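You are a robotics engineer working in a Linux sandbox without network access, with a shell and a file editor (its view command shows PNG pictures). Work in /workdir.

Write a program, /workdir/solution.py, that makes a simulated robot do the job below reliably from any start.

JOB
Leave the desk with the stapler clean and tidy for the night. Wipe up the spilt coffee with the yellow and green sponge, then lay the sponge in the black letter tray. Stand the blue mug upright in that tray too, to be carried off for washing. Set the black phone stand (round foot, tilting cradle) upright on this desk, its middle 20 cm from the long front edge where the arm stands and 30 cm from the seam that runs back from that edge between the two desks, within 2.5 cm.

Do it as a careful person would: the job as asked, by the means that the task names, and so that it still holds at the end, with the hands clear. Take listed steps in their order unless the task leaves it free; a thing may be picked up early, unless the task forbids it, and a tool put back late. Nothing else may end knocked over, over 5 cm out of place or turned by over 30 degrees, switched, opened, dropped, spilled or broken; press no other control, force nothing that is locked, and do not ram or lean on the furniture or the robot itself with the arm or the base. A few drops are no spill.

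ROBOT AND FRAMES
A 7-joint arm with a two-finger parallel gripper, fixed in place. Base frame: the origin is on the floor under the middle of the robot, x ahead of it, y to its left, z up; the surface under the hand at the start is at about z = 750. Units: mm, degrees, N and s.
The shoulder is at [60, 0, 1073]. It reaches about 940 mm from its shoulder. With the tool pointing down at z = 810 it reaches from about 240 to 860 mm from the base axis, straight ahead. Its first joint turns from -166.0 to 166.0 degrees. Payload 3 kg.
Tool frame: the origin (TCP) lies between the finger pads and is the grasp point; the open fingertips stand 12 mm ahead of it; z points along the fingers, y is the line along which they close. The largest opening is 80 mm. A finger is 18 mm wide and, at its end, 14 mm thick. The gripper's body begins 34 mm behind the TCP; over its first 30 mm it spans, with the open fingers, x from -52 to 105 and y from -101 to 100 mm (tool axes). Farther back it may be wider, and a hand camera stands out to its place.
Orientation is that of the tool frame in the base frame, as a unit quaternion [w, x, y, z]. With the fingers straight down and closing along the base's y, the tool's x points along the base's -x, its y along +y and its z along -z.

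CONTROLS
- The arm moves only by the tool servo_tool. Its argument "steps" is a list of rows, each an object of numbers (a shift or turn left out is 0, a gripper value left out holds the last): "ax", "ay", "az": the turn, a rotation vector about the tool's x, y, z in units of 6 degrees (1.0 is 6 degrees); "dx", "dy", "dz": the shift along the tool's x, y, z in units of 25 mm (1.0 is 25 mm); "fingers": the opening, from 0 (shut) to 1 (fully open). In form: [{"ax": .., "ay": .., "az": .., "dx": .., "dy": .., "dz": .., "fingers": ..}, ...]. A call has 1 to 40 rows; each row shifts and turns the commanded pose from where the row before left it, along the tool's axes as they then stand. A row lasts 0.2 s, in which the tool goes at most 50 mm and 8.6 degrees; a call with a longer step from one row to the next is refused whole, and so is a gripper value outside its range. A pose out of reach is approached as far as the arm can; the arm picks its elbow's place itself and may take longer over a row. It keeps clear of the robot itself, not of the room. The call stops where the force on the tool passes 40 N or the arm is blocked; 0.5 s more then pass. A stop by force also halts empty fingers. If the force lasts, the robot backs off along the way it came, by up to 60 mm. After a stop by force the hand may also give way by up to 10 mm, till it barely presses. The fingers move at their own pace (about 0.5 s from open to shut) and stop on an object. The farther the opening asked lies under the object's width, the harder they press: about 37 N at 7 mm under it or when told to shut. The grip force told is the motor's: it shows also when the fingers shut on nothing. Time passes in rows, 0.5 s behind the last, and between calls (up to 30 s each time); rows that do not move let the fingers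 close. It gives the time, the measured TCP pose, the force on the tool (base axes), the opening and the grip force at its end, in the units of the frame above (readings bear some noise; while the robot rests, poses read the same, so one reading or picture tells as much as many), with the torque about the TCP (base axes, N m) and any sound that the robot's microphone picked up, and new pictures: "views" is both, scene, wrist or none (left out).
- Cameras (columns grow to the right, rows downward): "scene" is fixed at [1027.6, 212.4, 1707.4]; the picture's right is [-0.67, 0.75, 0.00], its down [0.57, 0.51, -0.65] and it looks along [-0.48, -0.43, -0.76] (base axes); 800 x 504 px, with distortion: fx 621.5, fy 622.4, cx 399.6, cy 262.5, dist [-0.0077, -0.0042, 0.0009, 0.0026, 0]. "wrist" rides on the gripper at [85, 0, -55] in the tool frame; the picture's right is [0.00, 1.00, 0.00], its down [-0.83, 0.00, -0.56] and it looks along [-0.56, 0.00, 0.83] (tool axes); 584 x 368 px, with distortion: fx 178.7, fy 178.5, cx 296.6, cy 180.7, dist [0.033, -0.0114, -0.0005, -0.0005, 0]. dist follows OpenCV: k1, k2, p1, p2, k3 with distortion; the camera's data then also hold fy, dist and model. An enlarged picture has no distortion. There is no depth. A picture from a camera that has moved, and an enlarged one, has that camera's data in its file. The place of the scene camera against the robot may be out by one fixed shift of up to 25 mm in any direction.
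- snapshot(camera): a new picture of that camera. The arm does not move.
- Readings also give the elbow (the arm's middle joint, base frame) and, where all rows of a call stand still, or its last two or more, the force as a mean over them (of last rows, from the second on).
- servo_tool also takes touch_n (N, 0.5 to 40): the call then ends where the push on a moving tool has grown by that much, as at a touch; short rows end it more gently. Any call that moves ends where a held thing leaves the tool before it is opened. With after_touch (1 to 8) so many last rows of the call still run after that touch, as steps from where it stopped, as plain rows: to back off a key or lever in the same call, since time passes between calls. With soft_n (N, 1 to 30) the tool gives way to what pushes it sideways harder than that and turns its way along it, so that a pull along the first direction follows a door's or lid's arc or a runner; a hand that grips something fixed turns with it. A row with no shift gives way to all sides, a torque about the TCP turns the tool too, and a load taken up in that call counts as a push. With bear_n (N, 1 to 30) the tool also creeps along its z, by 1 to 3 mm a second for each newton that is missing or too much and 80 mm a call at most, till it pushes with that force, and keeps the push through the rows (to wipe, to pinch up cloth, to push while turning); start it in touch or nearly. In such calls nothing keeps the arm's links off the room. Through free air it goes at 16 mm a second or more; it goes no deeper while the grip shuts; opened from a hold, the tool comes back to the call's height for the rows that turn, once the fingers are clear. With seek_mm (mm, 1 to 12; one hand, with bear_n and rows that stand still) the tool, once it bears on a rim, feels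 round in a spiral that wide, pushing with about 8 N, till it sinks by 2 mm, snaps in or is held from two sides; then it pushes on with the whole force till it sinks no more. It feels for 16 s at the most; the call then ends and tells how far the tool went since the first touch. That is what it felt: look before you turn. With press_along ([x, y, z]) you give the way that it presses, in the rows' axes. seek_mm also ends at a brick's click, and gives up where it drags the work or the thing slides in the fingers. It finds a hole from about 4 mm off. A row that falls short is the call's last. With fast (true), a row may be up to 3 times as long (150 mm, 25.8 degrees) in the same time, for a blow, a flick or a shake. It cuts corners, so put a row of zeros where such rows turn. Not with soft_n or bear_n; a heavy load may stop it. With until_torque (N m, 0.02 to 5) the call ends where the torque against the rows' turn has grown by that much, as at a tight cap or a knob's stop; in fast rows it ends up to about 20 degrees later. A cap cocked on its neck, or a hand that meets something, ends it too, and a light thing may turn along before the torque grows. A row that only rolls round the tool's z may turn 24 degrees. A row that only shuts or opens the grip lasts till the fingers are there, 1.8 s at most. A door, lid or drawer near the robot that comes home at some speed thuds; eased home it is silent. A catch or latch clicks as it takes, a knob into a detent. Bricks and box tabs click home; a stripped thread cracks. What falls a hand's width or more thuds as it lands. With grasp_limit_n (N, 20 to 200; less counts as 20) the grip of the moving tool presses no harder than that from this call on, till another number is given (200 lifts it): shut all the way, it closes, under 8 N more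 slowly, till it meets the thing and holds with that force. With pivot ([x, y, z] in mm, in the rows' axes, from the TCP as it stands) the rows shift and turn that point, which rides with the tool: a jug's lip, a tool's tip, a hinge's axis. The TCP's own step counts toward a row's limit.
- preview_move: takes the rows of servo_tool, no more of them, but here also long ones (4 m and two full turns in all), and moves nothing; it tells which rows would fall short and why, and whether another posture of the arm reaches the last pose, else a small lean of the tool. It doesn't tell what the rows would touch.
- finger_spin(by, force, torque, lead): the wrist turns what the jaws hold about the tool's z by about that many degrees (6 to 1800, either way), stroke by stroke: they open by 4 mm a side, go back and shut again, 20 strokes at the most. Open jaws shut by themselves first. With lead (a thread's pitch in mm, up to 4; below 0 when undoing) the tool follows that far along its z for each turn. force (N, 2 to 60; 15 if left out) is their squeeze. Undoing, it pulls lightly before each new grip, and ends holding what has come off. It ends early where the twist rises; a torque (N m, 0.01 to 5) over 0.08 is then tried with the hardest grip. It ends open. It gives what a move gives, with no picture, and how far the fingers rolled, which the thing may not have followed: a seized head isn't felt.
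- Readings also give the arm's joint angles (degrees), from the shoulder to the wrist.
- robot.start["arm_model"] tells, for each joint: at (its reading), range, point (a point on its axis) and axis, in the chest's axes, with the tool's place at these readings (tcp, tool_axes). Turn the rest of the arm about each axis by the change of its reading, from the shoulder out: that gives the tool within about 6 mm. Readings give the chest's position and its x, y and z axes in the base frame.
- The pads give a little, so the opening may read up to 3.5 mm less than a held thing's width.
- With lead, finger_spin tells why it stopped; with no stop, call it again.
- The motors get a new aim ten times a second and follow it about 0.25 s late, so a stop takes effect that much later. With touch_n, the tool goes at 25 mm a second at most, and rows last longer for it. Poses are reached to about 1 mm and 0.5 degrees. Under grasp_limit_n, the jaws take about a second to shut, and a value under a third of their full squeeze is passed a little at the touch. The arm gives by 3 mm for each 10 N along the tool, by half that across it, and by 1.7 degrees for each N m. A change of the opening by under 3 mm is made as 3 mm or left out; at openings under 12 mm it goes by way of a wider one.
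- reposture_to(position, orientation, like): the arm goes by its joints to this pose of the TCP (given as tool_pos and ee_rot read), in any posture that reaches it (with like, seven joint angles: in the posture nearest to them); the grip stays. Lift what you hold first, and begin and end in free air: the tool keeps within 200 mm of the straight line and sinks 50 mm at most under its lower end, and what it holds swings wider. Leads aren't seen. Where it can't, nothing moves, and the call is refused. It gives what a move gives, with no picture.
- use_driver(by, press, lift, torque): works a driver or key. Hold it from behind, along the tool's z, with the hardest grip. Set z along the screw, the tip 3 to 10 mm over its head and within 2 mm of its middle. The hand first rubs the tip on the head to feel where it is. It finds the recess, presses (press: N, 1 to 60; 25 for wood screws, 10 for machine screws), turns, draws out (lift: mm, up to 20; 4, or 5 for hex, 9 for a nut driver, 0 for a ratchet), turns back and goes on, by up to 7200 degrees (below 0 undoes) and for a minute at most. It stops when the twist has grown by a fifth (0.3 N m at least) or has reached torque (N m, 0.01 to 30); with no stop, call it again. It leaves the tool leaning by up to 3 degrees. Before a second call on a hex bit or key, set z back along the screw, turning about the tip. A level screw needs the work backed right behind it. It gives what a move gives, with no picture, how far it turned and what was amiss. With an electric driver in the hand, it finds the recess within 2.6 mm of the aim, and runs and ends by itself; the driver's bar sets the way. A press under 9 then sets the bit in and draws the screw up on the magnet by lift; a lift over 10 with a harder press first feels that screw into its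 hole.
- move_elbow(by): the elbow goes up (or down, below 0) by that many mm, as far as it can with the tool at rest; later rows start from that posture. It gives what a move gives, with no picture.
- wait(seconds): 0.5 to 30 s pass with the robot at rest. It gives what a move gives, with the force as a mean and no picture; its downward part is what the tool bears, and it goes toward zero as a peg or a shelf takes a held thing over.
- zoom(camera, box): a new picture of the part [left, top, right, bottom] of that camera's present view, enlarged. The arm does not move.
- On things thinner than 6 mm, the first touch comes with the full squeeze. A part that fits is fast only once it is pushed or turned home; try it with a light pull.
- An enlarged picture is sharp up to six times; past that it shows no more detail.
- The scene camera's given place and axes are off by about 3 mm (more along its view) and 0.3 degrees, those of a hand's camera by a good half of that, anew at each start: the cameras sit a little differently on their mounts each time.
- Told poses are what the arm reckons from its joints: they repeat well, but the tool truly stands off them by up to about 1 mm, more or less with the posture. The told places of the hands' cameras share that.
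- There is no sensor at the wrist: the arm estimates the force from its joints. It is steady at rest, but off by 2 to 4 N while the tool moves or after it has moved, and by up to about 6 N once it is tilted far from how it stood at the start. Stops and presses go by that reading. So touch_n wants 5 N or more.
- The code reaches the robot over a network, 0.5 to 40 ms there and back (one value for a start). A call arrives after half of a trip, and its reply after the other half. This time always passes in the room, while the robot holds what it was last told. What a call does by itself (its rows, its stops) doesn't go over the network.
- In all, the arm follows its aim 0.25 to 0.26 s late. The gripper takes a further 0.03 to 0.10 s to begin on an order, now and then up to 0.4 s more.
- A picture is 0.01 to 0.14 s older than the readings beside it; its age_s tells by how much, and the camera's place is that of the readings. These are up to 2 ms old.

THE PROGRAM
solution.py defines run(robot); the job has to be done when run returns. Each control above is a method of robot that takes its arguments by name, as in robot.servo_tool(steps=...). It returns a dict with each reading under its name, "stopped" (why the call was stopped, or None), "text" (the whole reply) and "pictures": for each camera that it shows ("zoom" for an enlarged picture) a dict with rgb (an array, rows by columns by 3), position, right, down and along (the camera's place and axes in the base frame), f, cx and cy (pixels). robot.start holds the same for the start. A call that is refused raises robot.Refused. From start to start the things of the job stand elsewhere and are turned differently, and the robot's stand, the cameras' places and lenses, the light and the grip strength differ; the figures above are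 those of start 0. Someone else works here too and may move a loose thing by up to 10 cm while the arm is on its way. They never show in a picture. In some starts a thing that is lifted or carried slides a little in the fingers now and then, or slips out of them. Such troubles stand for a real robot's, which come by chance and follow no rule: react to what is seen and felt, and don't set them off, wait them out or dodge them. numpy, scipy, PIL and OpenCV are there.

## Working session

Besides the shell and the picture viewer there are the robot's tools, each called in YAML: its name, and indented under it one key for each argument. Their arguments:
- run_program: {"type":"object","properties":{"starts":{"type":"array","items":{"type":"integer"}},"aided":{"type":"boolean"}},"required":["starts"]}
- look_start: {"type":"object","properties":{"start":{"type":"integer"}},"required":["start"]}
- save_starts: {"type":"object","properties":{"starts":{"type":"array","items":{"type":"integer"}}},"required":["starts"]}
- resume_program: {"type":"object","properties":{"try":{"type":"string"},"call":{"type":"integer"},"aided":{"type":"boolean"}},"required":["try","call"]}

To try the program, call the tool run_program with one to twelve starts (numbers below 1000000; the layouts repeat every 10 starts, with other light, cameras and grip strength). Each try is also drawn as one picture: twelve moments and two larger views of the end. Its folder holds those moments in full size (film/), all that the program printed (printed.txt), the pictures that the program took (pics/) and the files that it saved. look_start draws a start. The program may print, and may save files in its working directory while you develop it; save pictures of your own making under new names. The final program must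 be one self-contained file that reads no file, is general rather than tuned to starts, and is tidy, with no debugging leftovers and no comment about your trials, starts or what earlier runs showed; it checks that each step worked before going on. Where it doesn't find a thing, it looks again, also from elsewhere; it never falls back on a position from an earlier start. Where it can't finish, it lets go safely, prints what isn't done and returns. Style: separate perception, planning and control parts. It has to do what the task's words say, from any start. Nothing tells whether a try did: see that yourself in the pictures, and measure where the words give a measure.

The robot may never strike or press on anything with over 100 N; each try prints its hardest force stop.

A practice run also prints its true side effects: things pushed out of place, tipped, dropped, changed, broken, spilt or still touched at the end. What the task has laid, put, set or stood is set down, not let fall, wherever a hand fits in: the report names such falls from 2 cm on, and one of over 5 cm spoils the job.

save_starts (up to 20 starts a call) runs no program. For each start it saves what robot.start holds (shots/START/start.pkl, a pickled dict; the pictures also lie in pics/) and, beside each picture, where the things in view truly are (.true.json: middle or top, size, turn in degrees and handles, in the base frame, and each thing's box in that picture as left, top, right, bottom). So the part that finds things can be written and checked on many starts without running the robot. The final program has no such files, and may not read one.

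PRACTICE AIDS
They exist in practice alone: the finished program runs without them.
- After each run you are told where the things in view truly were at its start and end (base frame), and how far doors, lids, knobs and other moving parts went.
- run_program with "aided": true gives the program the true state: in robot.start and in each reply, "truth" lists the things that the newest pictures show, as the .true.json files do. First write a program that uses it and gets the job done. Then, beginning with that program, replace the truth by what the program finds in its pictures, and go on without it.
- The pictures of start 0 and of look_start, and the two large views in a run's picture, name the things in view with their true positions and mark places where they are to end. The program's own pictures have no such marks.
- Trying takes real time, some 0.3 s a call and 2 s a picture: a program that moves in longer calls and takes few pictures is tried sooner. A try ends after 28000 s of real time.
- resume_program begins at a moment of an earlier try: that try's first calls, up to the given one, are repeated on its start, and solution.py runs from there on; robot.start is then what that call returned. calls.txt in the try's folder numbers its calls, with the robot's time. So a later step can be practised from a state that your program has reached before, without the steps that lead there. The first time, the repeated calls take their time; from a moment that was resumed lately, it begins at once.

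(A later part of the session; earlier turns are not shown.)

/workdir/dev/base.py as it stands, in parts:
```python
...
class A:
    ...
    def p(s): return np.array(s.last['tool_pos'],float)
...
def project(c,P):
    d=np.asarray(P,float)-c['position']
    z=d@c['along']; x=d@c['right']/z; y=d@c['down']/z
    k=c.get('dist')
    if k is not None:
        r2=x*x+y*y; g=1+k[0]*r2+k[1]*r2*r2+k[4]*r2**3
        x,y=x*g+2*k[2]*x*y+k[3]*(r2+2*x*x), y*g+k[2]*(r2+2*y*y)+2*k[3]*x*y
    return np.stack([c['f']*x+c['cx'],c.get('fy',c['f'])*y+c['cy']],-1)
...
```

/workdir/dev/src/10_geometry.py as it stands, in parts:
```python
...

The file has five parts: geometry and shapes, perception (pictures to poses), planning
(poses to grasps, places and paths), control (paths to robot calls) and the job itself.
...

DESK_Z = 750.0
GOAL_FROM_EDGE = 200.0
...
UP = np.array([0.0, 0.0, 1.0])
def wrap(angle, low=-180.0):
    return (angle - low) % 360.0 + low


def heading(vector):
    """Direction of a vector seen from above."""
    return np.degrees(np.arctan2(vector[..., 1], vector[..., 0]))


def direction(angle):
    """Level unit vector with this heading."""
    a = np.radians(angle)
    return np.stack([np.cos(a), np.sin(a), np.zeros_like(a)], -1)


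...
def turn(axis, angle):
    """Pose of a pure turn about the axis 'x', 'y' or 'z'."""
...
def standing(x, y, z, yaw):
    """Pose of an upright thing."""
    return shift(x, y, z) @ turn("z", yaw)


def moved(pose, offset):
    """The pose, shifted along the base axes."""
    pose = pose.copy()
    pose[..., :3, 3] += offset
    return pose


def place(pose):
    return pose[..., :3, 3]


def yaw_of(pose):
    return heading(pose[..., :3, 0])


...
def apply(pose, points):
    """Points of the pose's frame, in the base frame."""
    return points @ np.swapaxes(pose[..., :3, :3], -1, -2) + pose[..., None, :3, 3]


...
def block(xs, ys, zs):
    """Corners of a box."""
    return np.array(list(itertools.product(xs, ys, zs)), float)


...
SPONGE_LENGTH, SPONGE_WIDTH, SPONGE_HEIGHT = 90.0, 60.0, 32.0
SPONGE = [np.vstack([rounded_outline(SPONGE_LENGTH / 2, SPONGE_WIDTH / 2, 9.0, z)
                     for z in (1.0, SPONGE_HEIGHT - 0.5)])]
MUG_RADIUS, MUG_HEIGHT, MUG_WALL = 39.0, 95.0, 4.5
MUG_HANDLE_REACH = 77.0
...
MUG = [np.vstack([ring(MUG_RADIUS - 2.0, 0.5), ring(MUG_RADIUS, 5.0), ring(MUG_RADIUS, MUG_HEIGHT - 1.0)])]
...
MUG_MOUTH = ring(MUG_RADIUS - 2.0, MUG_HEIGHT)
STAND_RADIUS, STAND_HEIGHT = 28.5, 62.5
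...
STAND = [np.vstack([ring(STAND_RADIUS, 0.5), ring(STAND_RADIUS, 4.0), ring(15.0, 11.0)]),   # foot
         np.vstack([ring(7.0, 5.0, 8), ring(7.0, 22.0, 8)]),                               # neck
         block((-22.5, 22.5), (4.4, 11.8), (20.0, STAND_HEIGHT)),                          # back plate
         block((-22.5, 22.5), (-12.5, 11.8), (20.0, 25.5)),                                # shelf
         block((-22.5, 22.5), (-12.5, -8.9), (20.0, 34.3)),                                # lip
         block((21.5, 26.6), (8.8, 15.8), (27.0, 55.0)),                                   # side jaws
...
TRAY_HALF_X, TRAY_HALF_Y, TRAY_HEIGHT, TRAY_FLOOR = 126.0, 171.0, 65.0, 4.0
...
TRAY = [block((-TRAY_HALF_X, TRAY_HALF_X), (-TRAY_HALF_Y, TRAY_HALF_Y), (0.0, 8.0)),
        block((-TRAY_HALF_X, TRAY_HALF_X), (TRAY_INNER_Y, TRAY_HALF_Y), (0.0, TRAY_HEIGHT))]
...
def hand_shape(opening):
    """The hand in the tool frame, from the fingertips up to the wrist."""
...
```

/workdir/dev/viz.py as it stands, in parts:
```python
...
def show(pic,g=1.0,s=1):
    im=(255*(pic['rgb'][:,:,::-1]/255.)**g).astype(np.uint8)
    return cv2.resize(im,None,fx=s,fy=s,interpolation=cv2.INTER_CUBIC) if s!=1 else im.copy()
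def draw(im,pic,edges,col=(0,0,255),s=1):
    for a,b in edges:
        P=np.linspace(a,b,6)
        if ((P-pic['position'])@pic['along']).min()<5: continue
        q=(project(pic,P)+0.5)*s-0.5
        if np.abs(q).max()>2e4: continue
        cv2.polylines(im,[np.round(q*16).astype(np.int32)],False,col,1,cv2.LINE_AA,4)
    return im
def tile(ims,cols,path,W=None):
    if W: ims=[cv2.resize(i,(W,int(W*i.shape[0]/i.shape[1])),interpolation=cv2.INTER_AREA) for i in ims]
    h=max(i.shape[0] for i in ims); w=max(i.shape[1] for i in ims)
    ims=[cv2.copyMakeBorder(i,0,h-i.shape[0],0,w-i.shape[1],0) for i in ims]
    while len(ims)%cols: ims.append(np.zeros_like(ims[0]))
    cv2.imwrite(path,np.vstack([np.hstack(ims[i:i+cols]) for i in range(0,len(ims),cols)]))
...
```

View /workdir/dev/t.png

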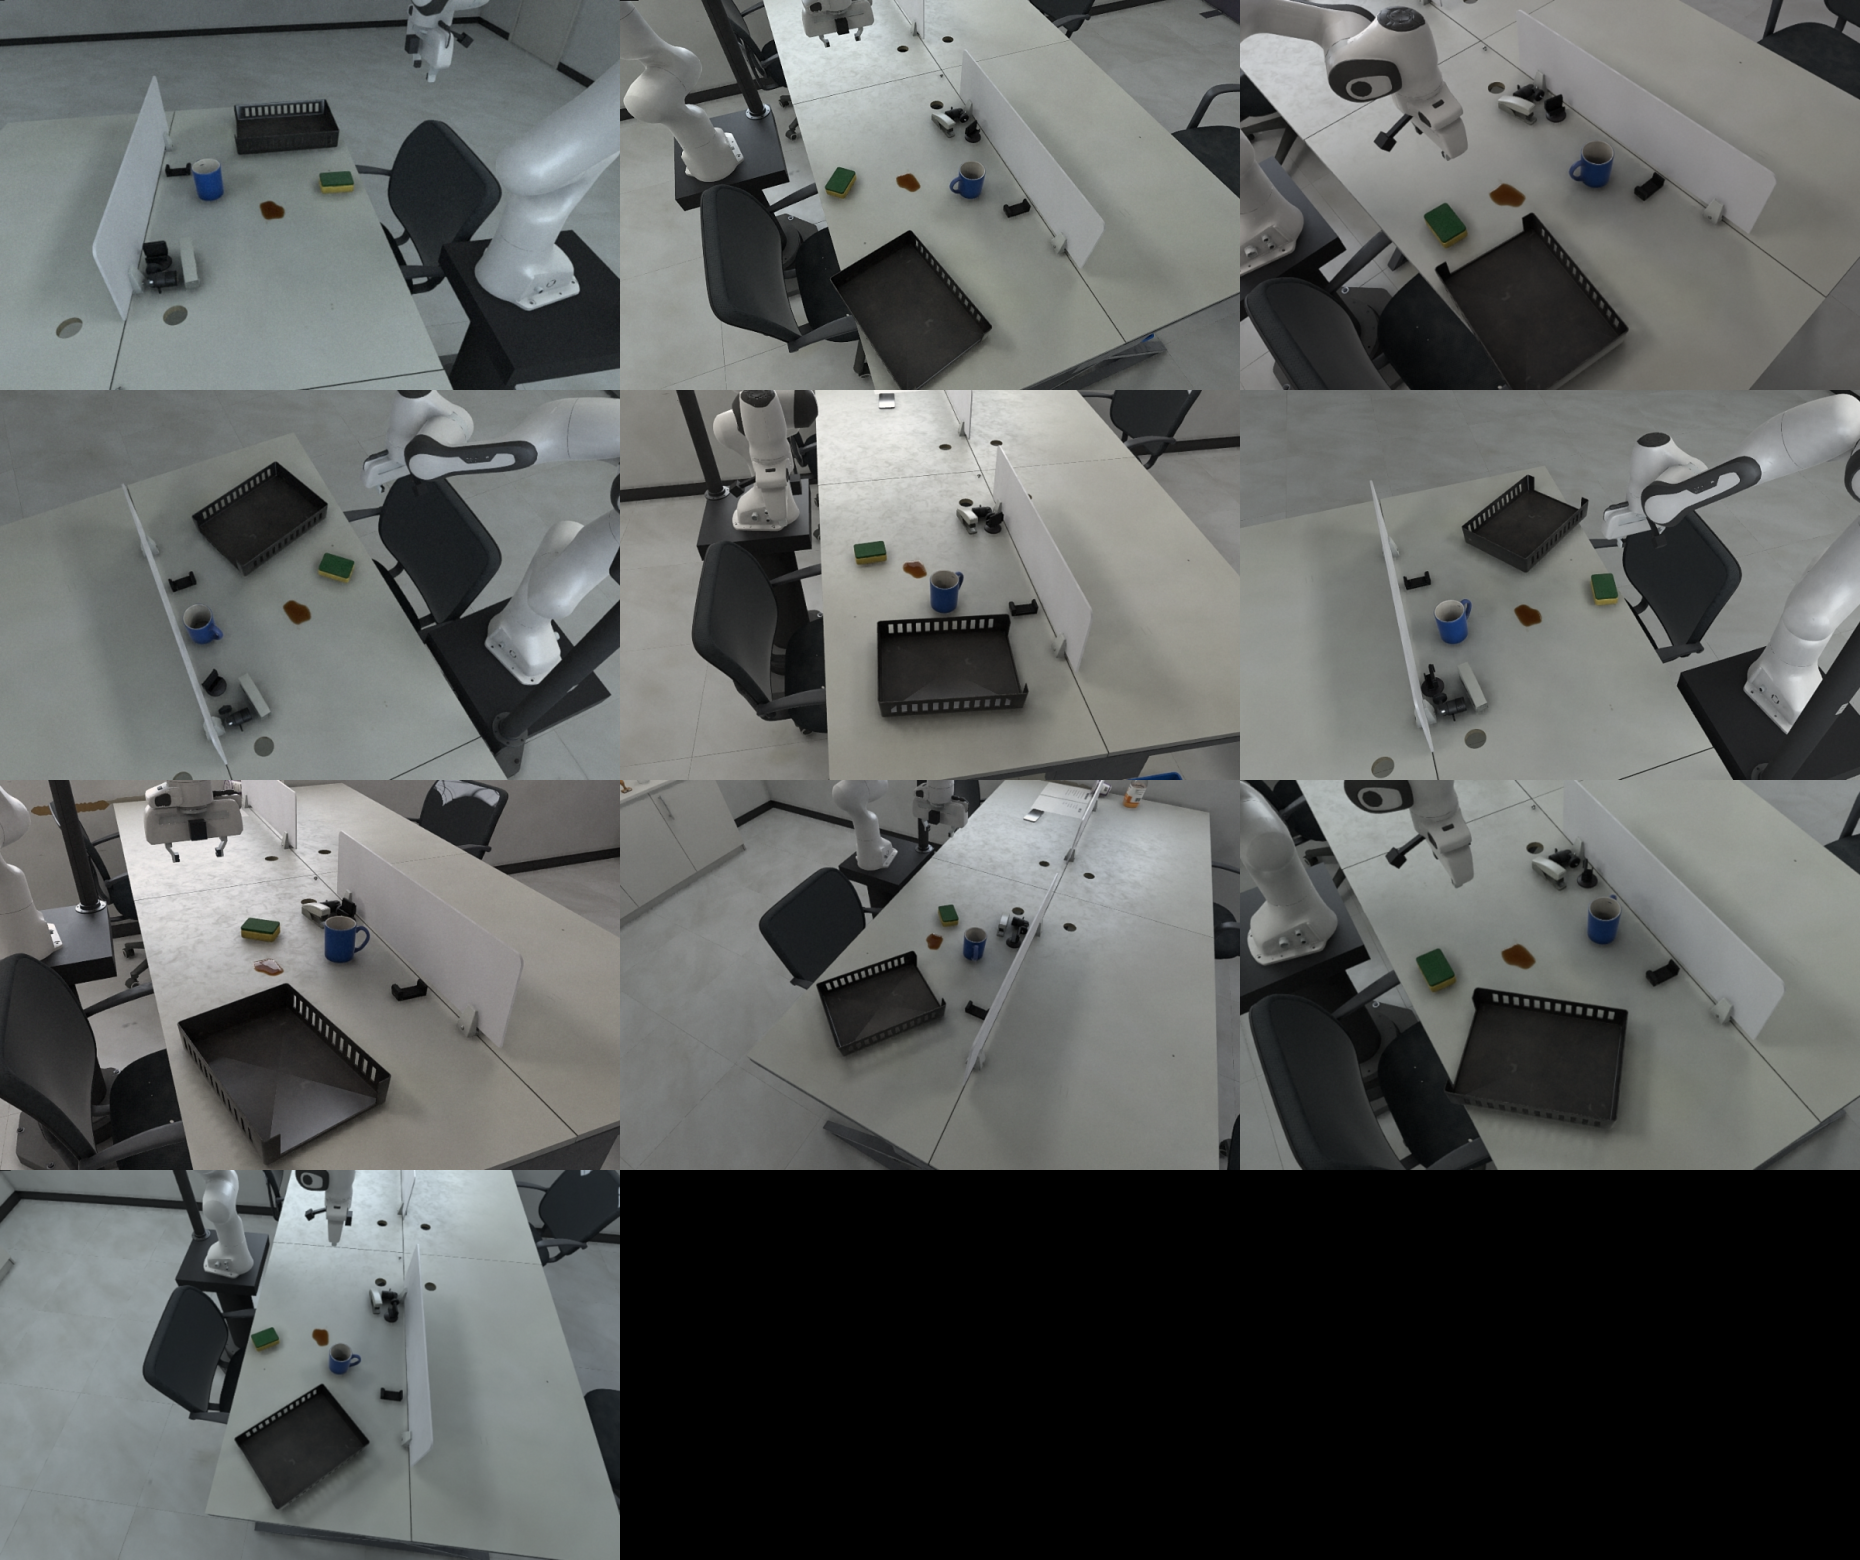

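```bash
cd /workdir/dev; cat > m2.py <<'E'
from viz import *
ims=[]
for s in map(int,sys.argv[1:]):
    d=pickle.load(open(f'../runs/008_start{s}/data.pkl','rb'))
    ims+= [show(p) for p in d['shots'] if p['tag'] in('survey','stand','mug','tray','sponge','tray_wide')]
tile(ims,3,'t.png')
E
python m2.py 21
```

```text
(no output)
```

View /workdir/dev/t.png

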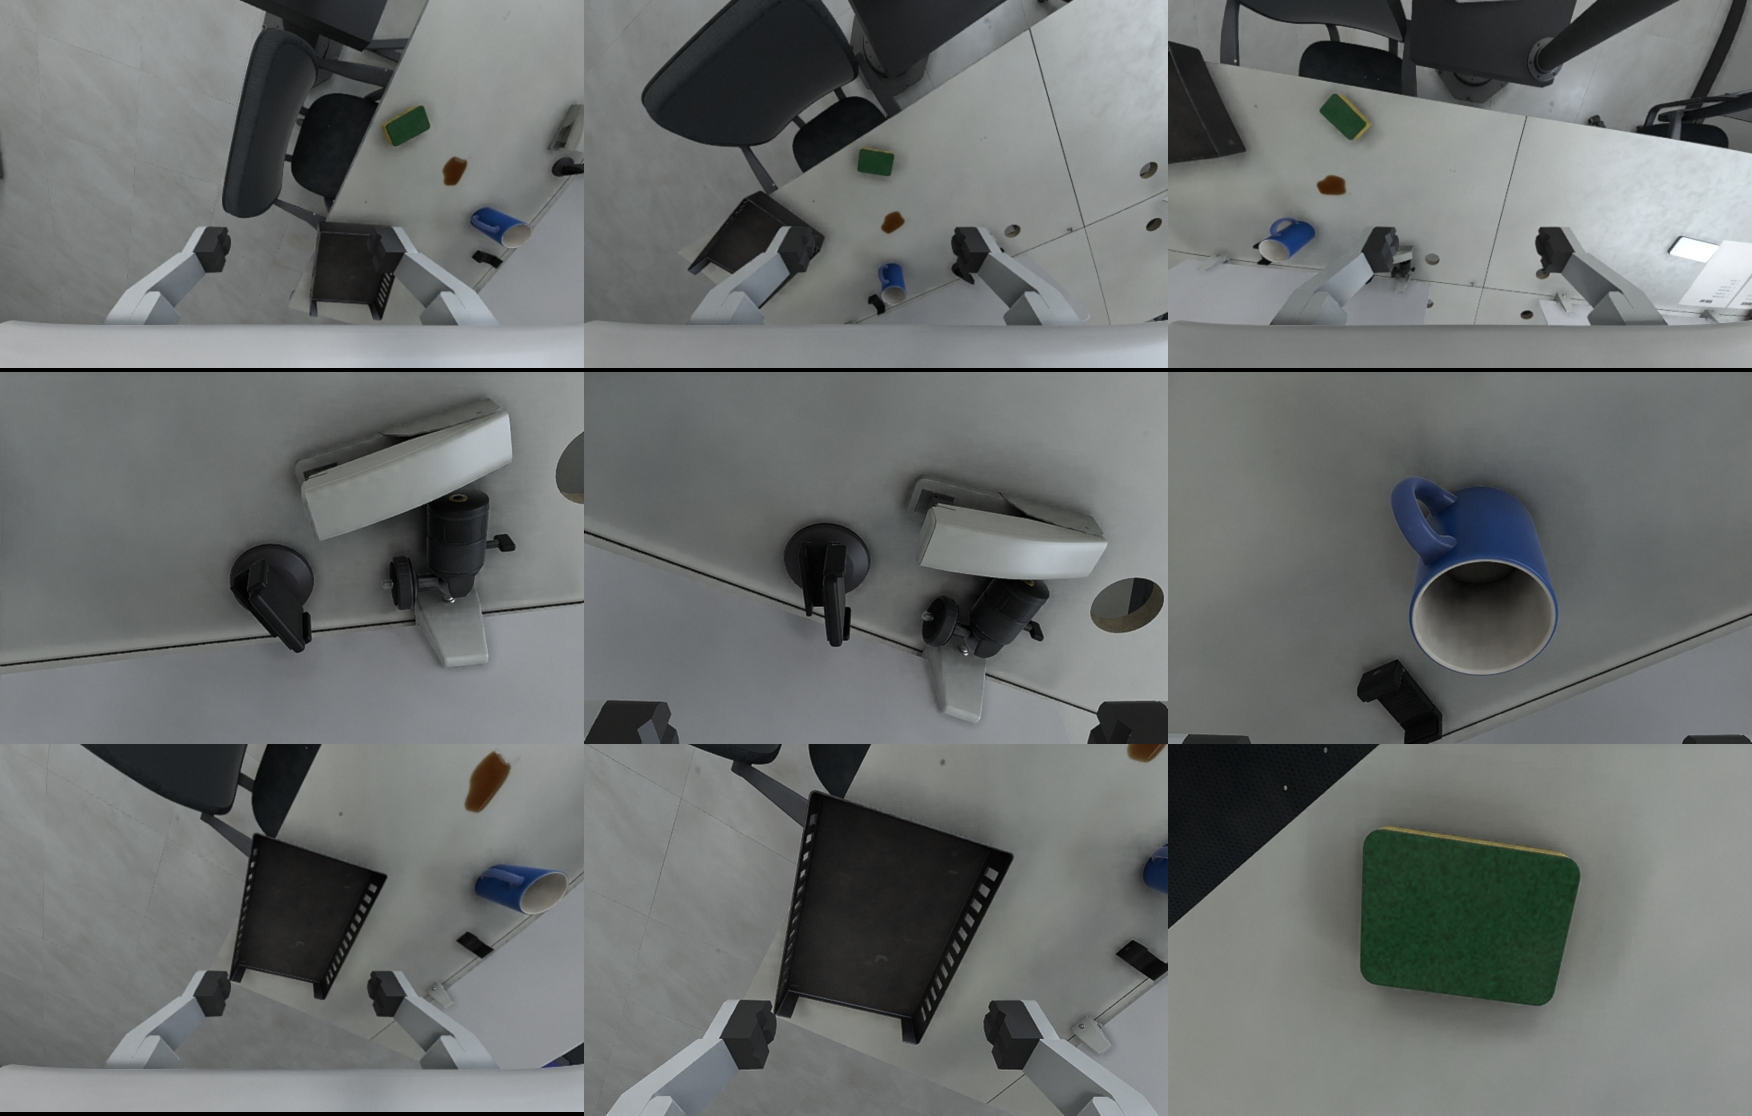

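```bash
cd /workdir/dev; cat > c1.py <<'E'
from viz import *
import json,glob
def wb(rgb):
    im=cv2.GaussianBlur(rgb.astype(np.float32),(0,0),0.7); v=im.mean(2)
    m=(v>=np.median(v))&(im.max(2)<250)
    g=np.median(im[m]/v[m][:,None],0); return im/g,g
def samp(im,pic,P):
    q=np.round(project(pic,P)).astype(int); h,w=im.shape[:2]
    if not(2<q[0]<w-3 and 2<q[1]<h-3): return np.zeros(3)
    return np.median(im[q[1]-1:q[1]+2,q[0]-1:q[0]+2].reshape(-1,3),0)
for s in range(20,30):
    d=pickle.load(open(f'../runs/008_start{s}/data.pkl','rb')); T=d['truth']
    for tag in ('sponge','mug','stand','tray'):
        p=[x for x in d['shots'] if x['tag']==tag][0]; im,g=wb(p['rgb'])
        v=im.mean(2)
        if tag=='sponge':
            m=im[...,1]>1.25*im[...,0]; y=(im[...,0]>1.4*im[...,2])&(im[...,1]>.7*im[...,0])&(v>40)
            print(s,'gain',g,'green',np.median(im[m],0).round(),'yellow',np.median(im[y],0).round() if y.sum()>20 else None,end=' ')
        if tag=='mug':
            m=im[...,2]>1.4*im[...,0]; print('blue',np.median(im[m],0).round(),end=' ')
        if tag=='stand':
            print('stand',samp(im,p,np.array(T['phone stand']['centre'])+[0,0,30]).mean().round(),'p2/50',np.percentile(v,[2,50]).round(),end=' ')
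        if tag=='tray':
            print('tray',samp(im,p,np.r_[T['letter tray']['centre'][:2],754]).mean().round(),np.percentile(v,[2,50,75]).round(),end=' ')
    p=d['shots'][1]; im,g=wb(p['rgb']); m=(im[...,0]>1.5*im[...,2])&(im[...,1]<.75*im[...,0])
    print('brown',np.median(im[m],0).round())
E
python c1.py
```

```text
20 gain [0.98 1.02 1.  ] green [25. 50. 32.] yellow None blue [35. 48. 77.] stand 11.0 p2/50 [ 14. 103.] tray 31.0 [ 18. 111. 121.] brown [56. 31. 11.]
21 gain [0.99 1.02 0.99] green [29. 56. 36.] yellow [118. 108.  71.] blue [36. 52. 84.] stand 19.0 p2/50 [ 21. 113.] Traceback (most recent call last):
  File "/workdir/dev/c1.py", line 24, in <module>
    print('tray',samp(im,p,np.r_[T['letter tray']['centre'][:2],754]).mean().round(),np.percentile(v,[2,50,75]).round(),end=' ')
                                 ~~~~~~~~~~~~~~~~^^^^^^^^^^
KeyError: 'centre'
```

```bash
cd /workdir/dev; python m2.py 24; cat ../shots/3/pics/*scene.true.json | head -c 2500
```

```text
{"time_s": 0.0, "things": [{"name": "sponge", "centre": [452.0, 367.0, 766.0], "corners": [[462.0, 420.0, 753.0], [399.0, 356.0, 767.0], [442.0, 314.0, 753.0], [505.0, 378.0, 753.0]], "top_z": 782.0, "box": [338, 194, 370, 228]}, {"name": "letter tray", "top": [713.0, 505.0, 754.0], "size": [240.0, 330.0], "yaw": -162.0}, {"name": "mug", "centre": [402.0, 788.0, 797.0], "size": [116.0, 78.0, 95.0], "yaw": -145.0, "tilt": 0, "foot_top_z": [750.0, 845.0], "handles": [[358.0, 757.0, 805.0]], "box": [488, 201, 523, 247]}, {"name": "phone stand", "centre": [250.0, 818.0, 760.0], "size": [57.0, 57.0, 21.0], "yaw": -57.0, "tilt": 0, "foot_top_z": [750.0, 771.0], "box": [507, 190, 526, 203]}, {"name": "front right desk", "top": [450.0, 540.0, 750.0], "size": [1160.0, 560.0], "yaw": 0.0}, {"name":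 "front right office chair backrest", "centre": [453.0, 75.0, 623.0], "handles": [[454.0, -47.0, 838.0]], "moves": "turns", "axis": [1.0, 0.01, 0.0], "pivot": [449.0, 330.0, 376.0], "now": -0.0, "shut_open": [0.0, 2.0], "box": [181, 124, 339, 298]}]}
```

View /workdir/dev/t.png

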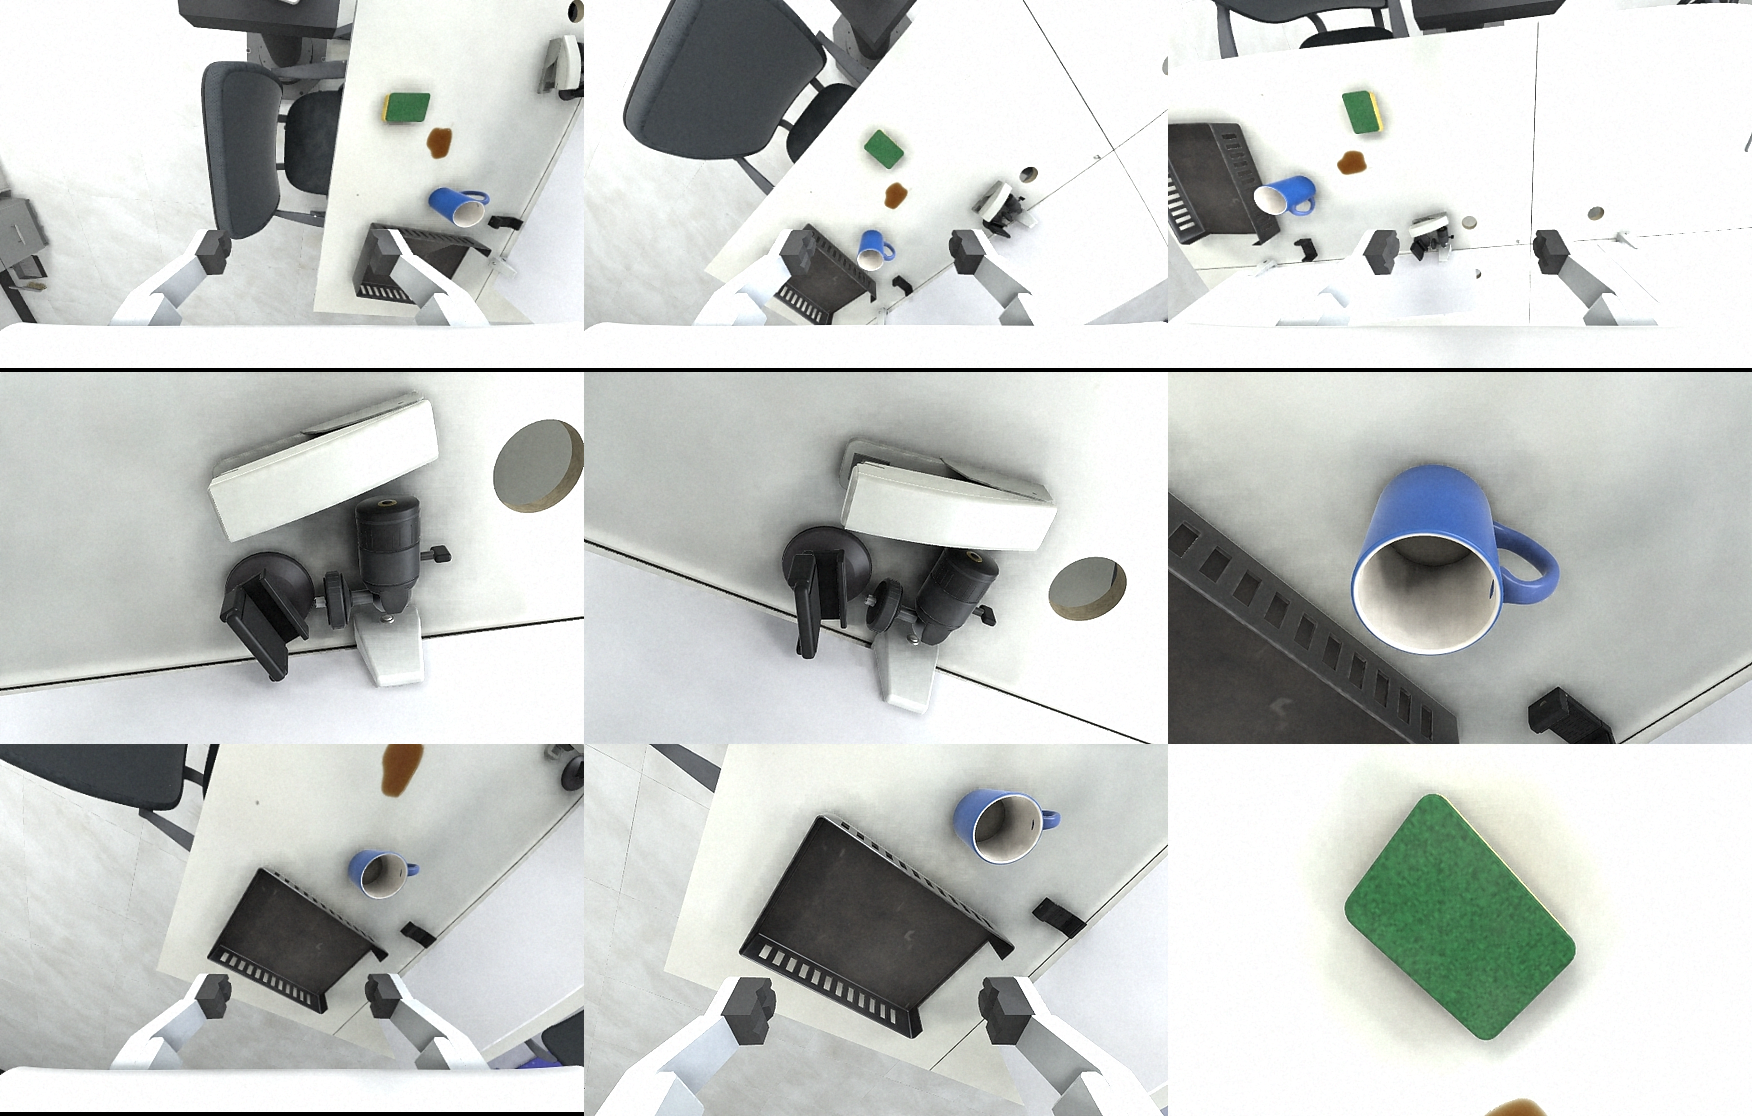

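```bash
cd /workdir/dev; cat > src/20_perception.py <<'E'


# ======================================================================================
# Perception
# ======================================================================================

def ramp(value, zero, one):
    return np.clip((value - zero) / (one - zero), 0.0, 1.0).astype(np.float32)


def blur(image, sigma):
    return cv2.GaussianBlur(image, (0, 0), sigma)


def disc(size):
    return cv2.getStructuringElement(cv2.MORPH_ELLIPSE, (size, size))


class View:
    """A picture freed of lens distortion and colour cast, with its camera.

    hidden lists convex parts (base frame) that stand between the camera and the desk."""

    def __init__(self, picture, hidden=()):
        self.position = np.array(picture["position"], float)
        self.axes = np.array([picture[name] for name in ("right", "down", "along")], float).T
        self.focal = np.array([picture["f"], picture.get("fy") or picture["f"]], float)
        self.centre = np.array([picture["cx"], picture["cy"]], float)
        rgb = np.asarray(picture["rgb"], np.float32)
        self.size = np.array(rgb.shape[1::-1])
        self.valid = np.ones(rgb.shape[:2], np.float32)
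        if picture.get("dist") is not None:
            lens = np.vstack([np.column_stack([np.diag(self.focal), self.centre]), UP])
            rgb, self.valid = (cv2.undistort(image, lens, np.array(picture["dist"], float))
                               for image in (rgb, self.valid))
        self.valid = cv2.erode(((self.valid > 0.99) & (self.silhouette(hidden) == 0)).astype(np.float32), disc(9))
        self.grey = rgb.mean(2)
        seen = self.grey[self.valid > 0] if self.valid.any() else self.grey
        self.black, self.white = np.percentile(seen, (0.3, 80.0))
        neutral = (self.grey > 0.6 * self.white) & (rgb.max(2) < 250.0)
        cast = np.median(rgb[neutral] / self.grey[neutral][:, None], 0) if neutral.any() else 1.0
        self.colour = blur(rgb, 0.8) / cast
        self.clipped = rgb.max(2) >= 250.0
        self._evidence = {}

    def project(self, points):
        local = (points - self.position) @ self.axes
        return local[..., :2] / np.maximum(local[..., 2:], 1e-3) * self.focal + self.centre

    def on_level(self, pixels, z):
        """Where the rays of these pixels meet the level z."""
        plane = (np.asarray(pixels, float) - self.centre) / self.focal
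        rays = plane @ self.axes[:, :2].T + self.axes[:, 2]
        return self.position + rays * (z - self.position[2]) / np.minimum(rays[..., 2:], -1e-3)

    def sample(self, image, grid):
        """The image's values at a two-dimensional array of points; zero outside it."""
        pixels = np.clip(self.project(grid), -9.0, 9999.0).astype(np.float32)
        return cv2.remap(image, pixels, None, cv2.INTER_LINEAR)

    def outline(self, corners, near=8.0):
        """Pixels round a convex part, cut off where it passes behind the camera."""
        depth = (corners - self.position) @ self.axes[:, 2] - near
        ahead = depth > 0
        if not ahead.all():
            share = depth[ahead, None] / (depth[ahead, None] - depth[~ahead])
            cuts = corners[ahead, None] + (corners[~ahead] - corners[ahead, None]) * share[..., None]
            corners = np.vstack([corners[ahead], cuts.reshape(-1, 3)])
        return self.project(corners)

    def silhouette(self, parts, holes=(), corner=(0, 0), size=None, scale=1.0):
        """Mask of the parts less the holes, in a scaled window of the picture."""
        mask = np.zeros((self.size if size is None else size)[::-1], np.uint8)
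        for value, group in ((1, parts), (0, holes)):
            for corners in group:
                pixels = (self.outline(corners) - corner + 0.5) * scale - 0.5
                if len(pixels):
                    cv2.fillConvexPoly(mask, cv2.convexHull(np.round(pixels * 16).astype(np.int32)), value, shift=4)
        return mask

    def evidence(self, tint):
        """How surely each pixel has this tint, from 0 to 1."""
        if tint not in self._evidence:
            self._evidence[tint] = TINTS[tint](self) * self.valid
        return self._evidence[tint]

    def excess(self, more, less):
        """Logarithm of the ratio of two colour channels, damped where it is too dark to tell."""
        floor = 0.1 * self.white
        return np.log((self.colour[..., "rgb".index(more)] + floor) / (self.colour[..., "rgb".index(less)] + floor))


def blue(view):
    return ramp(view.excess("b", "r"), 0.18, 0.38) * ramp(view.excess("g", "r"), -0.02, 0.06)


def green_or_yellow(view):
    green = ramp(view.excess("g", "r"), 0.12, 0.28) * ramp(view.excess("g", "b"), 0.04, 0.16)
    yellow = ramp(view.excess("g", "b"), 0.14, 0.30) * ramp(view.excess("r", "g"), 0.26, 0.18)
    return np.maximum(green, yellow)


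def brown(view):
    return ramp(view.excess("r", "b"), 0.2, 0.45) * ramp(view.excess("r", "g"), 0.12, 0.24)


def black(view):
    level = (blur(view.grey, 0.7) - view.black) / max(view.white - view.black, 1.0)
    coloured = np.maximum.reduce([tint(view) for tint in (blue, green_or_yellow, brown)])
    return ramp(level, 0.46, 0.28) * (1.0 - coloured)


TINTS = {"blue": blue, "green or yellow": green_or_yellow, "brown": brown, "black": black}


# ---- The desk --------------------------------------------------------------------------

class Desk:
    """The desk's frame has its origin where the seam meets the front edge. u runs from
    that edge toward the partition, v from the seam along the edge."""

    def __init__(self, corner, inward, along, depth):
        self.corner, self.inward, self.along, self.depth = corner, inward, along, depth
        self.yaw = heading(inward)

    def point(self, u, v, z=DESK_Z):
        u, v, z = (np.asarray(value, float)[..., None] for value in (u, v, z))
        return self.corner + u * self.inward + v * self.along + (z - DESK_Z) * UP

    def uv(self, points):
        return (points - self.corner) @ self.inward, (points - self.corner) @ self.along

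    def holds(self, points, margin=0.0):
        u, v = self.uv(points)
        return (u > margin) & (u < self.depth - margin) & (v > margin) & (v < DESK_LENGTH - margin)


def level_grid(centre, half, step, z=DESK_Z):
    span = np.arange(-half, half + 1e-6, step)
    x, y = np.meshgrid(centre[0] + span, centre[1] + span, indexing="ij")
    return np.stack([x, y, np.full_like(x, z)], -1)


def thin_lines(view):
    """How surely each pixel lies on a thin dark line across a light surface."""
    grey = blur(view.grey, 0.6)
    filled = cv2.morphologyEx(grey, cv2.MORPH_CLOSE, disc(7 if view.focal[0] < 400 else 11))
    return ramp((filled - grey) / (filled + 1.0), 0.04, 0.14) * (filled > 0.5 * view.white) * view.valid


def second_best(views, images, grid):
    """What at least two views agree on, at points of the desk's level."""
    return np.sort([view.sample(image, grid) for view, image in zip(views, images)], 0)[-2]


def line_votes(points, weights, angle, reach=1300):
    """Weight of the points on each line at right angles to a heading, in 2 mm bins."""
    bins = np.round((points @ direction(angle) + reach) / 2.0).astype(int)
    votes = np.bincount(np.clip(bins, 0, reach), weights, reach + 1)
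    return np.convolve(votes, (0.5, 1.0, 0.5), "same"), np.arange(reach + 1) * 2.0 - reach


def find_desk(views, inside):
    """The desk's frame, from the seams and the front edge; inside is a point on the desk."""
    grid = level_grid((0.0, 0.0), 1200.0, 2.0)
    lines = [thin_lines(view) for view in views]
    weight = second_best(views, lines, grid)
    points, weights = grid[weight > 0.1], weight[weight > 0.1]
    if len(points) < 200:
        return None

    def crossing(angle):
        """The rear seam lies beyond the things; the side seam is square to it."""
        ahead, offsets = line_votes(points, weights, angle)
        ahead *= offsets > inside @ direction(angle)
        aside, _ = line_votes(points, weights, angle + 90.0)
        aside *= np.abs(offsets) < 550.0
        return ahead.max() * aside.max(), angle, offsets[ahead.argmax()], offsets[aside.argmax()]

    rough = max(crossing(angle) for angle in heading(inside) + np.arange(-85.0, 85.0, 0.5))
    strength, yaw, rear, side = max(crossing(rough[1] + step) for step in np.arange(-0.6, 0.61, 0.1))
    if strength < 60.0 ** 2:
        return None
    inward, left = direction(yaw), direction(yaw + 90.0)

    us = np.arange(rear - 900.0, rear - 300.0, 1.0)
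    strip = (us[:, None, None] * inward + (side + np.arange(-900.0, 900.0, 3.0))[:, None] * left + DESK_Z * UP)
    on_seam = second_best(views, lines, strip[:, 298:303]).max(1) > 0.15
    seam_start = np.argmax(np.cumsum((on_seam - 0.4)[::-1])[::-1])
    steps = []
    for view in views:
        layer = blur(np.log(view.sample(view.grey, strip) + 0.15 * view.white), 1.5)
        seen = cv2.erode(view.sample(view.valid, strip), disc(9)) > 0.99
        steps.append(ramp(np.abs(np.gradient(layer, axis=0)), 0.003, 0.05) * seen)
    edge = np.sort(steps, 0)[-2].sum(1) * (np.abs(us - us[seam_start]) < 25.0)
    if edge.max() < 30.0:
        return None
    front = np.average(us, weights=np.maximum(edge - 0.7 * edge.max(), 0.0) * (np.abs(us - us[edge.argmax()]) < 8.0))
    along = left * np.sign(inside @ left - side)
    return Desk(front * inward + side * left + DESK_Z * UP, inward, along, rear - front)


# ---- The things ------------------------------------------------------------------------

Kind = namedtuple("Kind", "name parts holes tint radius height turns")
Sighting = namedtuple("Sighting", "pose match seen")

KINDS = {kind.name: kind for kind in (
    Kind("sponge", SPONGE, [], "green or yellow", 54.0, SPONGE_HEIGHT, 180.0),
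    Kind("mug", MUG, [MUG_MOUTH], "blue", MUG_HANDLE_REACH, MUG_HEIGHT, 360.0),
    Kind("phone stand", STAND, [], "black", 32.0, STAND_HEIGHT, 360.0),
    Kind("tray", TRAY, [], "black", 213.0, TRAY_HEIGHT, 360.0))}


class Window:
    """The part of a view round a thing, for comparing its silhouette with the picture."""

    def __init__(self, view, kind, centre, slack):
        self.view, self.kind = view, kind
        half = kind.radius + slack
        pixels = view.outline(centre + block((-half, half), (-half, half), (-10.0, kind.height + 20.0)))
        pixels = np.clip(pixels, 0, view.size) if len(pixels) else np.zeros((1, 2))
        self.corner, end = pixels.min(0).astype(int), pixels.max(0).astype(int)
        self.empty = (end - self.corner).min() < 8
        if self.empty:
            return
        pixels_across = 2 * kind.radius * view.focal[0] / np.linalg.norm(centre - view.position)
        self.scale = min(150.0 / pixels_across, 3.0, 500.0 / (end - self.corner).max())
        method = cv2.INTER_AREA if self.scale < 1.0 else cv2.INTER_LINEAR
        self.evidence, self.valid = (
            cv2.resize(image[self.corner[1]:end[1], self.corner[0]:end[0]], None, None, self.scale, self.scale, method)
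            for image in (view.evidence(kind.tint), view.valid))
        self.weight = min(1.0, 1.0 / self.scale)

    def compare(self, pose):
        """Weighted areas: tint within the silhouette, tint just outside it, the seen part of
        the silhouette, and all of it."""
        mask = self.view.silhouette([apply(pose, part) for part in self.kind.parts],
                                    [apply(pose, hole) for hole in self.kind.holes],
                                    self.corner, self.evidence.shape[::-1], self.scale)
        x, y, w, h = cv2.boundingRect(mask)
        area = np.s_[max(y - 6, 0):y + h + 6, max(x - 6, 0):x + w + 6]
        mask, evidence = mask[area], self.evidence[area]
        within = float((evidence * mask).sum())
        around = float((evidence * cv2.dilate(mask, np.ones((11, 11), np.uint8))).sum()) - within
        return self.weight * np.array([within, around, (self.valid[area] * mask).sum(), mask.sum()])


def climb(score, start, steps, rounds=5):
    """Pattern search for the values with the highest score."""
    best, steps = np.array(start, float), np.array(steps, float)
    top = score(best)
    moves = np.vstack([np.eye(len(best)), -np.eye(len(best))])
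    for _ in range(rounds):
        for _ in range(12):
            before = top
            for move in moves:
                value = score(best + move * steps)
                if value > top:
                    top, best = value, best + move * steps
            if top == before:
                break
        steps /= 2.0
    return top, best


def fit(kind, views, make_pose, guesses, steps, slack):
    """The pose, among those that make_pose gives, whose silhouettes match the views best."""
    centre = np.mean([place(make_pose(*guess)) for guess in guesses], 0)
    windows = [window for window in (Window(view, kind, centre, slack) for view in views) if not window.empty]
    if not windows:
        return Sighting(make_pose(*guesses[0]), 0.0, 0.0)

    def areas(values):
        pose = make_pose(*values)
        return sum(window.compare(pose) for window in windows)

    def score(values):
        within, around, seen, _ = areas(values)
        return 2.0 * within - seen - around

    promising = sorted(guesses, key=score, reverse=True)[:8]
    rough = sorted((climb(score, guess, steps, 2) for guess in promising), key=lambda result: -result[0])[:3]
    _, best = max((climb(score, values, np.array(steps) / 2.0) for _, values in rough), key=lambda result: result[0])
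    within, around, seen, whole = areas(best)
    return Sighting(make_pose(*best), within / max(seen + around, 1.0), seen / max(whole, 1.0))


def fit_standing(kind, views, spots, z=DESK_Z):
    """The thing standing on the level z, near one of the spots and turned any way."""
    spots = np.atleast_2d(spots)[:, :2]
    guesses = [(x, y, yaw) for x, y in spots for yaw in np.arange(0.0, kind.turns, 22.5)]
    slack = 50.0 + np.abs(spots - spots.mean(0)).max()
    step = 4.0 + kind.radius / 15.0
    return fit(kind, views, lambda x, y, yaw: standing(x, y, z, yaw), guesses, (step, step, 12.0), slack)


def fit_near(kind, views, pose):
    """The thing on the same level as this pose, and only a little shifted or turned."""
    return fit(kind, views, lambda x, y, yaw: moved(pose, (x, y, 0.0)) @ turn("z", yaw),
               [(0.0, 0.0, 0.0)], (4.0, 4.0, 6.0), 40.0)


def patches(views, tint, z, smallest):
    """Middles of the patches of a tint on the level z, with their areas; largest first."""
    grid = level_grid((0.0, 0.0), 1200.0, 4.0, z)
    found = []
    for view in views:
        mask = (view.sample(view.evidence(tint), grid) > 0.5).astype(np.uint8)
        count, labels = cv2.connectedComponents(cv2.morphologyEx(mask, cv2.MORPH_CLOSE, disc(5)))
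        found += [(16.0 * (labels == label).sum(), grid[labels == label].mean(0)) for label in range(1, count)]
    return [point for area, point in sorted(found, key=lambda patch: -patch[0]) if area > smallest]


def black_spots(views, area, radius, apart, z):
    """Middles of the discs of this radius that are black in the views, blackest first.
    area tells which points of the level z are to be searched."""
    step = max(2.0, radius / 20.0)
    grid = level_grid(np.mean([view.position for view in views], 0), 1000.0, step, z)
    seen = sum(view.sample(view.valid, grid) for view in views)
    dark = sum(view.sample(view.evidence("black"), grid) for view in views) / np.maximum(seen, 1.0) * area(grid)
    kernel = disc(int(2 * radius / step) | 1).astype(np.float32)
    cover = cv2.filter2D(dark.astype(np.float32), -1, kernel / kernel.sum())
    spots = []
    while cover.max() > 0.4 and len(spots) < 16:
        spots.append(grid[np.unravel_index(cover.argmax(), cover.shape)])
        cover[np.linalg.norm(grid - spots[-1], axis=-1) < apart] = 0.0
    return spots
E
sed -i 's/^DESK_Z = 750.0/DESK_Z = 750.0\nDESK_LENGTH = 1200.0/' src/10_geometry.py
cat > lib.py <<'E'
import glob,pickle,time,sys,os
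src=''.join(open(f).read() for f in sorted(glob.glob('/workdir/dev/src/*.py')))
open('/workdir/dev/sol.py','w').write(src)
from sol import *
import viz
np.set_printoptions(precision=2, suppress=True, linewidth=160)
def tool_of(p):
    T=np.eye(4); T[:3,3]=p['tool'][0]; T[:3,:3]=p['tool'][1]; return T
def mkview(p):
    if 'tool' not in p: return View(p)
    return View(p,[apply(tool_of(p),x) for x in hand_shape(p.get('width',80))[:1]+hand_shape(p.get('width',80))[6:]])
def load(s):
    d=pickle.load(open(f'/workdir/runs/008_start{s}/data.pkl','rb'))
    return d
def cen(t): return np.array(t.get('centre',t.get('top')),float)
def truepose(name,T):
    if name=='sponge':
        c=np.array(T[name]['corners']); e=[c[1]-c[0]+c[2]-c[3],c[2]-c[1]+c[3]-c[0]]; e=max(e,key=lambda v:np.linalg.norm(v[:2]))
        return standing(*cen(T[name])[:2],750,heading(e))
    if name=='mug':
        y=T[name]['yaw']; return standing(*(cen(T[name])-19*direction(y))[:2],750,y)
    t=T['letter tray' if name=='tray' else name]; return standing(*cen(t)[:2],750,t['yaw'])
def truedesk(T):
    t=T['front right desk']; yaw=t['yaw']+90; inw=direction(yaw); al=direction(yaw-90)
    return Desk(cen(t)-290*inw-600*al,inw,al,612)
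def overlay(v,kind,pose,im=None,col=(0,0,255)):
    if im is None: im=np.clip(v.colour[:,:,::-1]*(170/v.white),0,255).astype(np.uint8).copy(); im[v.valid==0]//=2
    m=v.silhouette([apply(pose,p) for p in kind.parts],[apply(pose,h) for h in kind.holes])
    c,_=cv2.findContours(m,cv2.RETR_LIST,cv2.CHAIN_APPROX_NONE); cv2.drawContours(im,c,-1,col,1); return im
E
cat > t1.py <<'E'
from lib import *
ims=[]
for s in range(20,30):
    d=load(s); T=d['truth']; t0=time.time()
    sc=View(d['start']['pictures']['scene'])
    V={}
    for p in d['shots']: V.setdefault(p['tag'],[]).append(mkview(p))
    t1=time.time()
    ps={n:patches([sc],KINDS[n].tint,750+KINDS[n].height/2,1500) for n in('sponge','mug')}
    inside=(ps['sponge'][0]+ps['mug'][0])/2
    D=find_desk(V['survey'],inside); TD=truedesk(T); t2=time.time()
    print(s,'n patches',[len(p) for p in ps.values()],'desk',np.array(TD.uv(D.corner)),'yaw %.2f depth %.1f'%(wrap(D.yaw-TD.yaw),D.depth),'goal',np.array(TD.uv(D.point(200,300))),'t %.1f %.1f'%(t1-t0,t2-t1))
    for n,tag in (('sponge','sponge'),('mug','mug'),('tray','tray'),('phone stand','stand')):
        K=KINDS[n]; t0=time.time()
        if n in ps: spots=[p for p in patches(V[tag],K.tint,750+K.height/2,1500)][:1]
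        elif n=='tray': spots=black_spots(V['survey']+[sc],D.holds,110,200,770)[:1]
        else: spots=black_spots(V[tag],lambda g:D.holds(g,10),22,20,755)
        r=fit_standing(K,V[tag],spots); P=truepose(n,T)
        print('   ',n,len(spots),'err',(place(r.pose)-place(P))[:2],'yaw %.1f'%wrap(yaw_of(r.pose)-yaw_of(P),-K.turns/2 ) ,'match %.2f seen %.2f t %.1f'%(r.match,r.seen,time.time()-t0))
        if s in (20,23,24): ims.append(overlay(V[tag][0],K,r.pose))
viz.tile(ims,4,'t.png',W=480)
E
python t1.py
```

```text
Traceback (most recent call last):
  File "/workdir/dev/t1.py", line 12, in <module>
    print(s,'n patches',[len(p) for p in ps.values()],'desk',np.array(TD.uv(D.corner)),'yaw %.2f depth %.1f'%(wrap(D.yaw-TD.yaw),D.depth),'goal',np.array(TD.uv(D.point(200,300))),'t %.1f %.1f'%(t1-t0,t2-t1))
                                                                            ^^^^^^^^
AttributeError: 'NoneType' object has no attribute 'corner'
```

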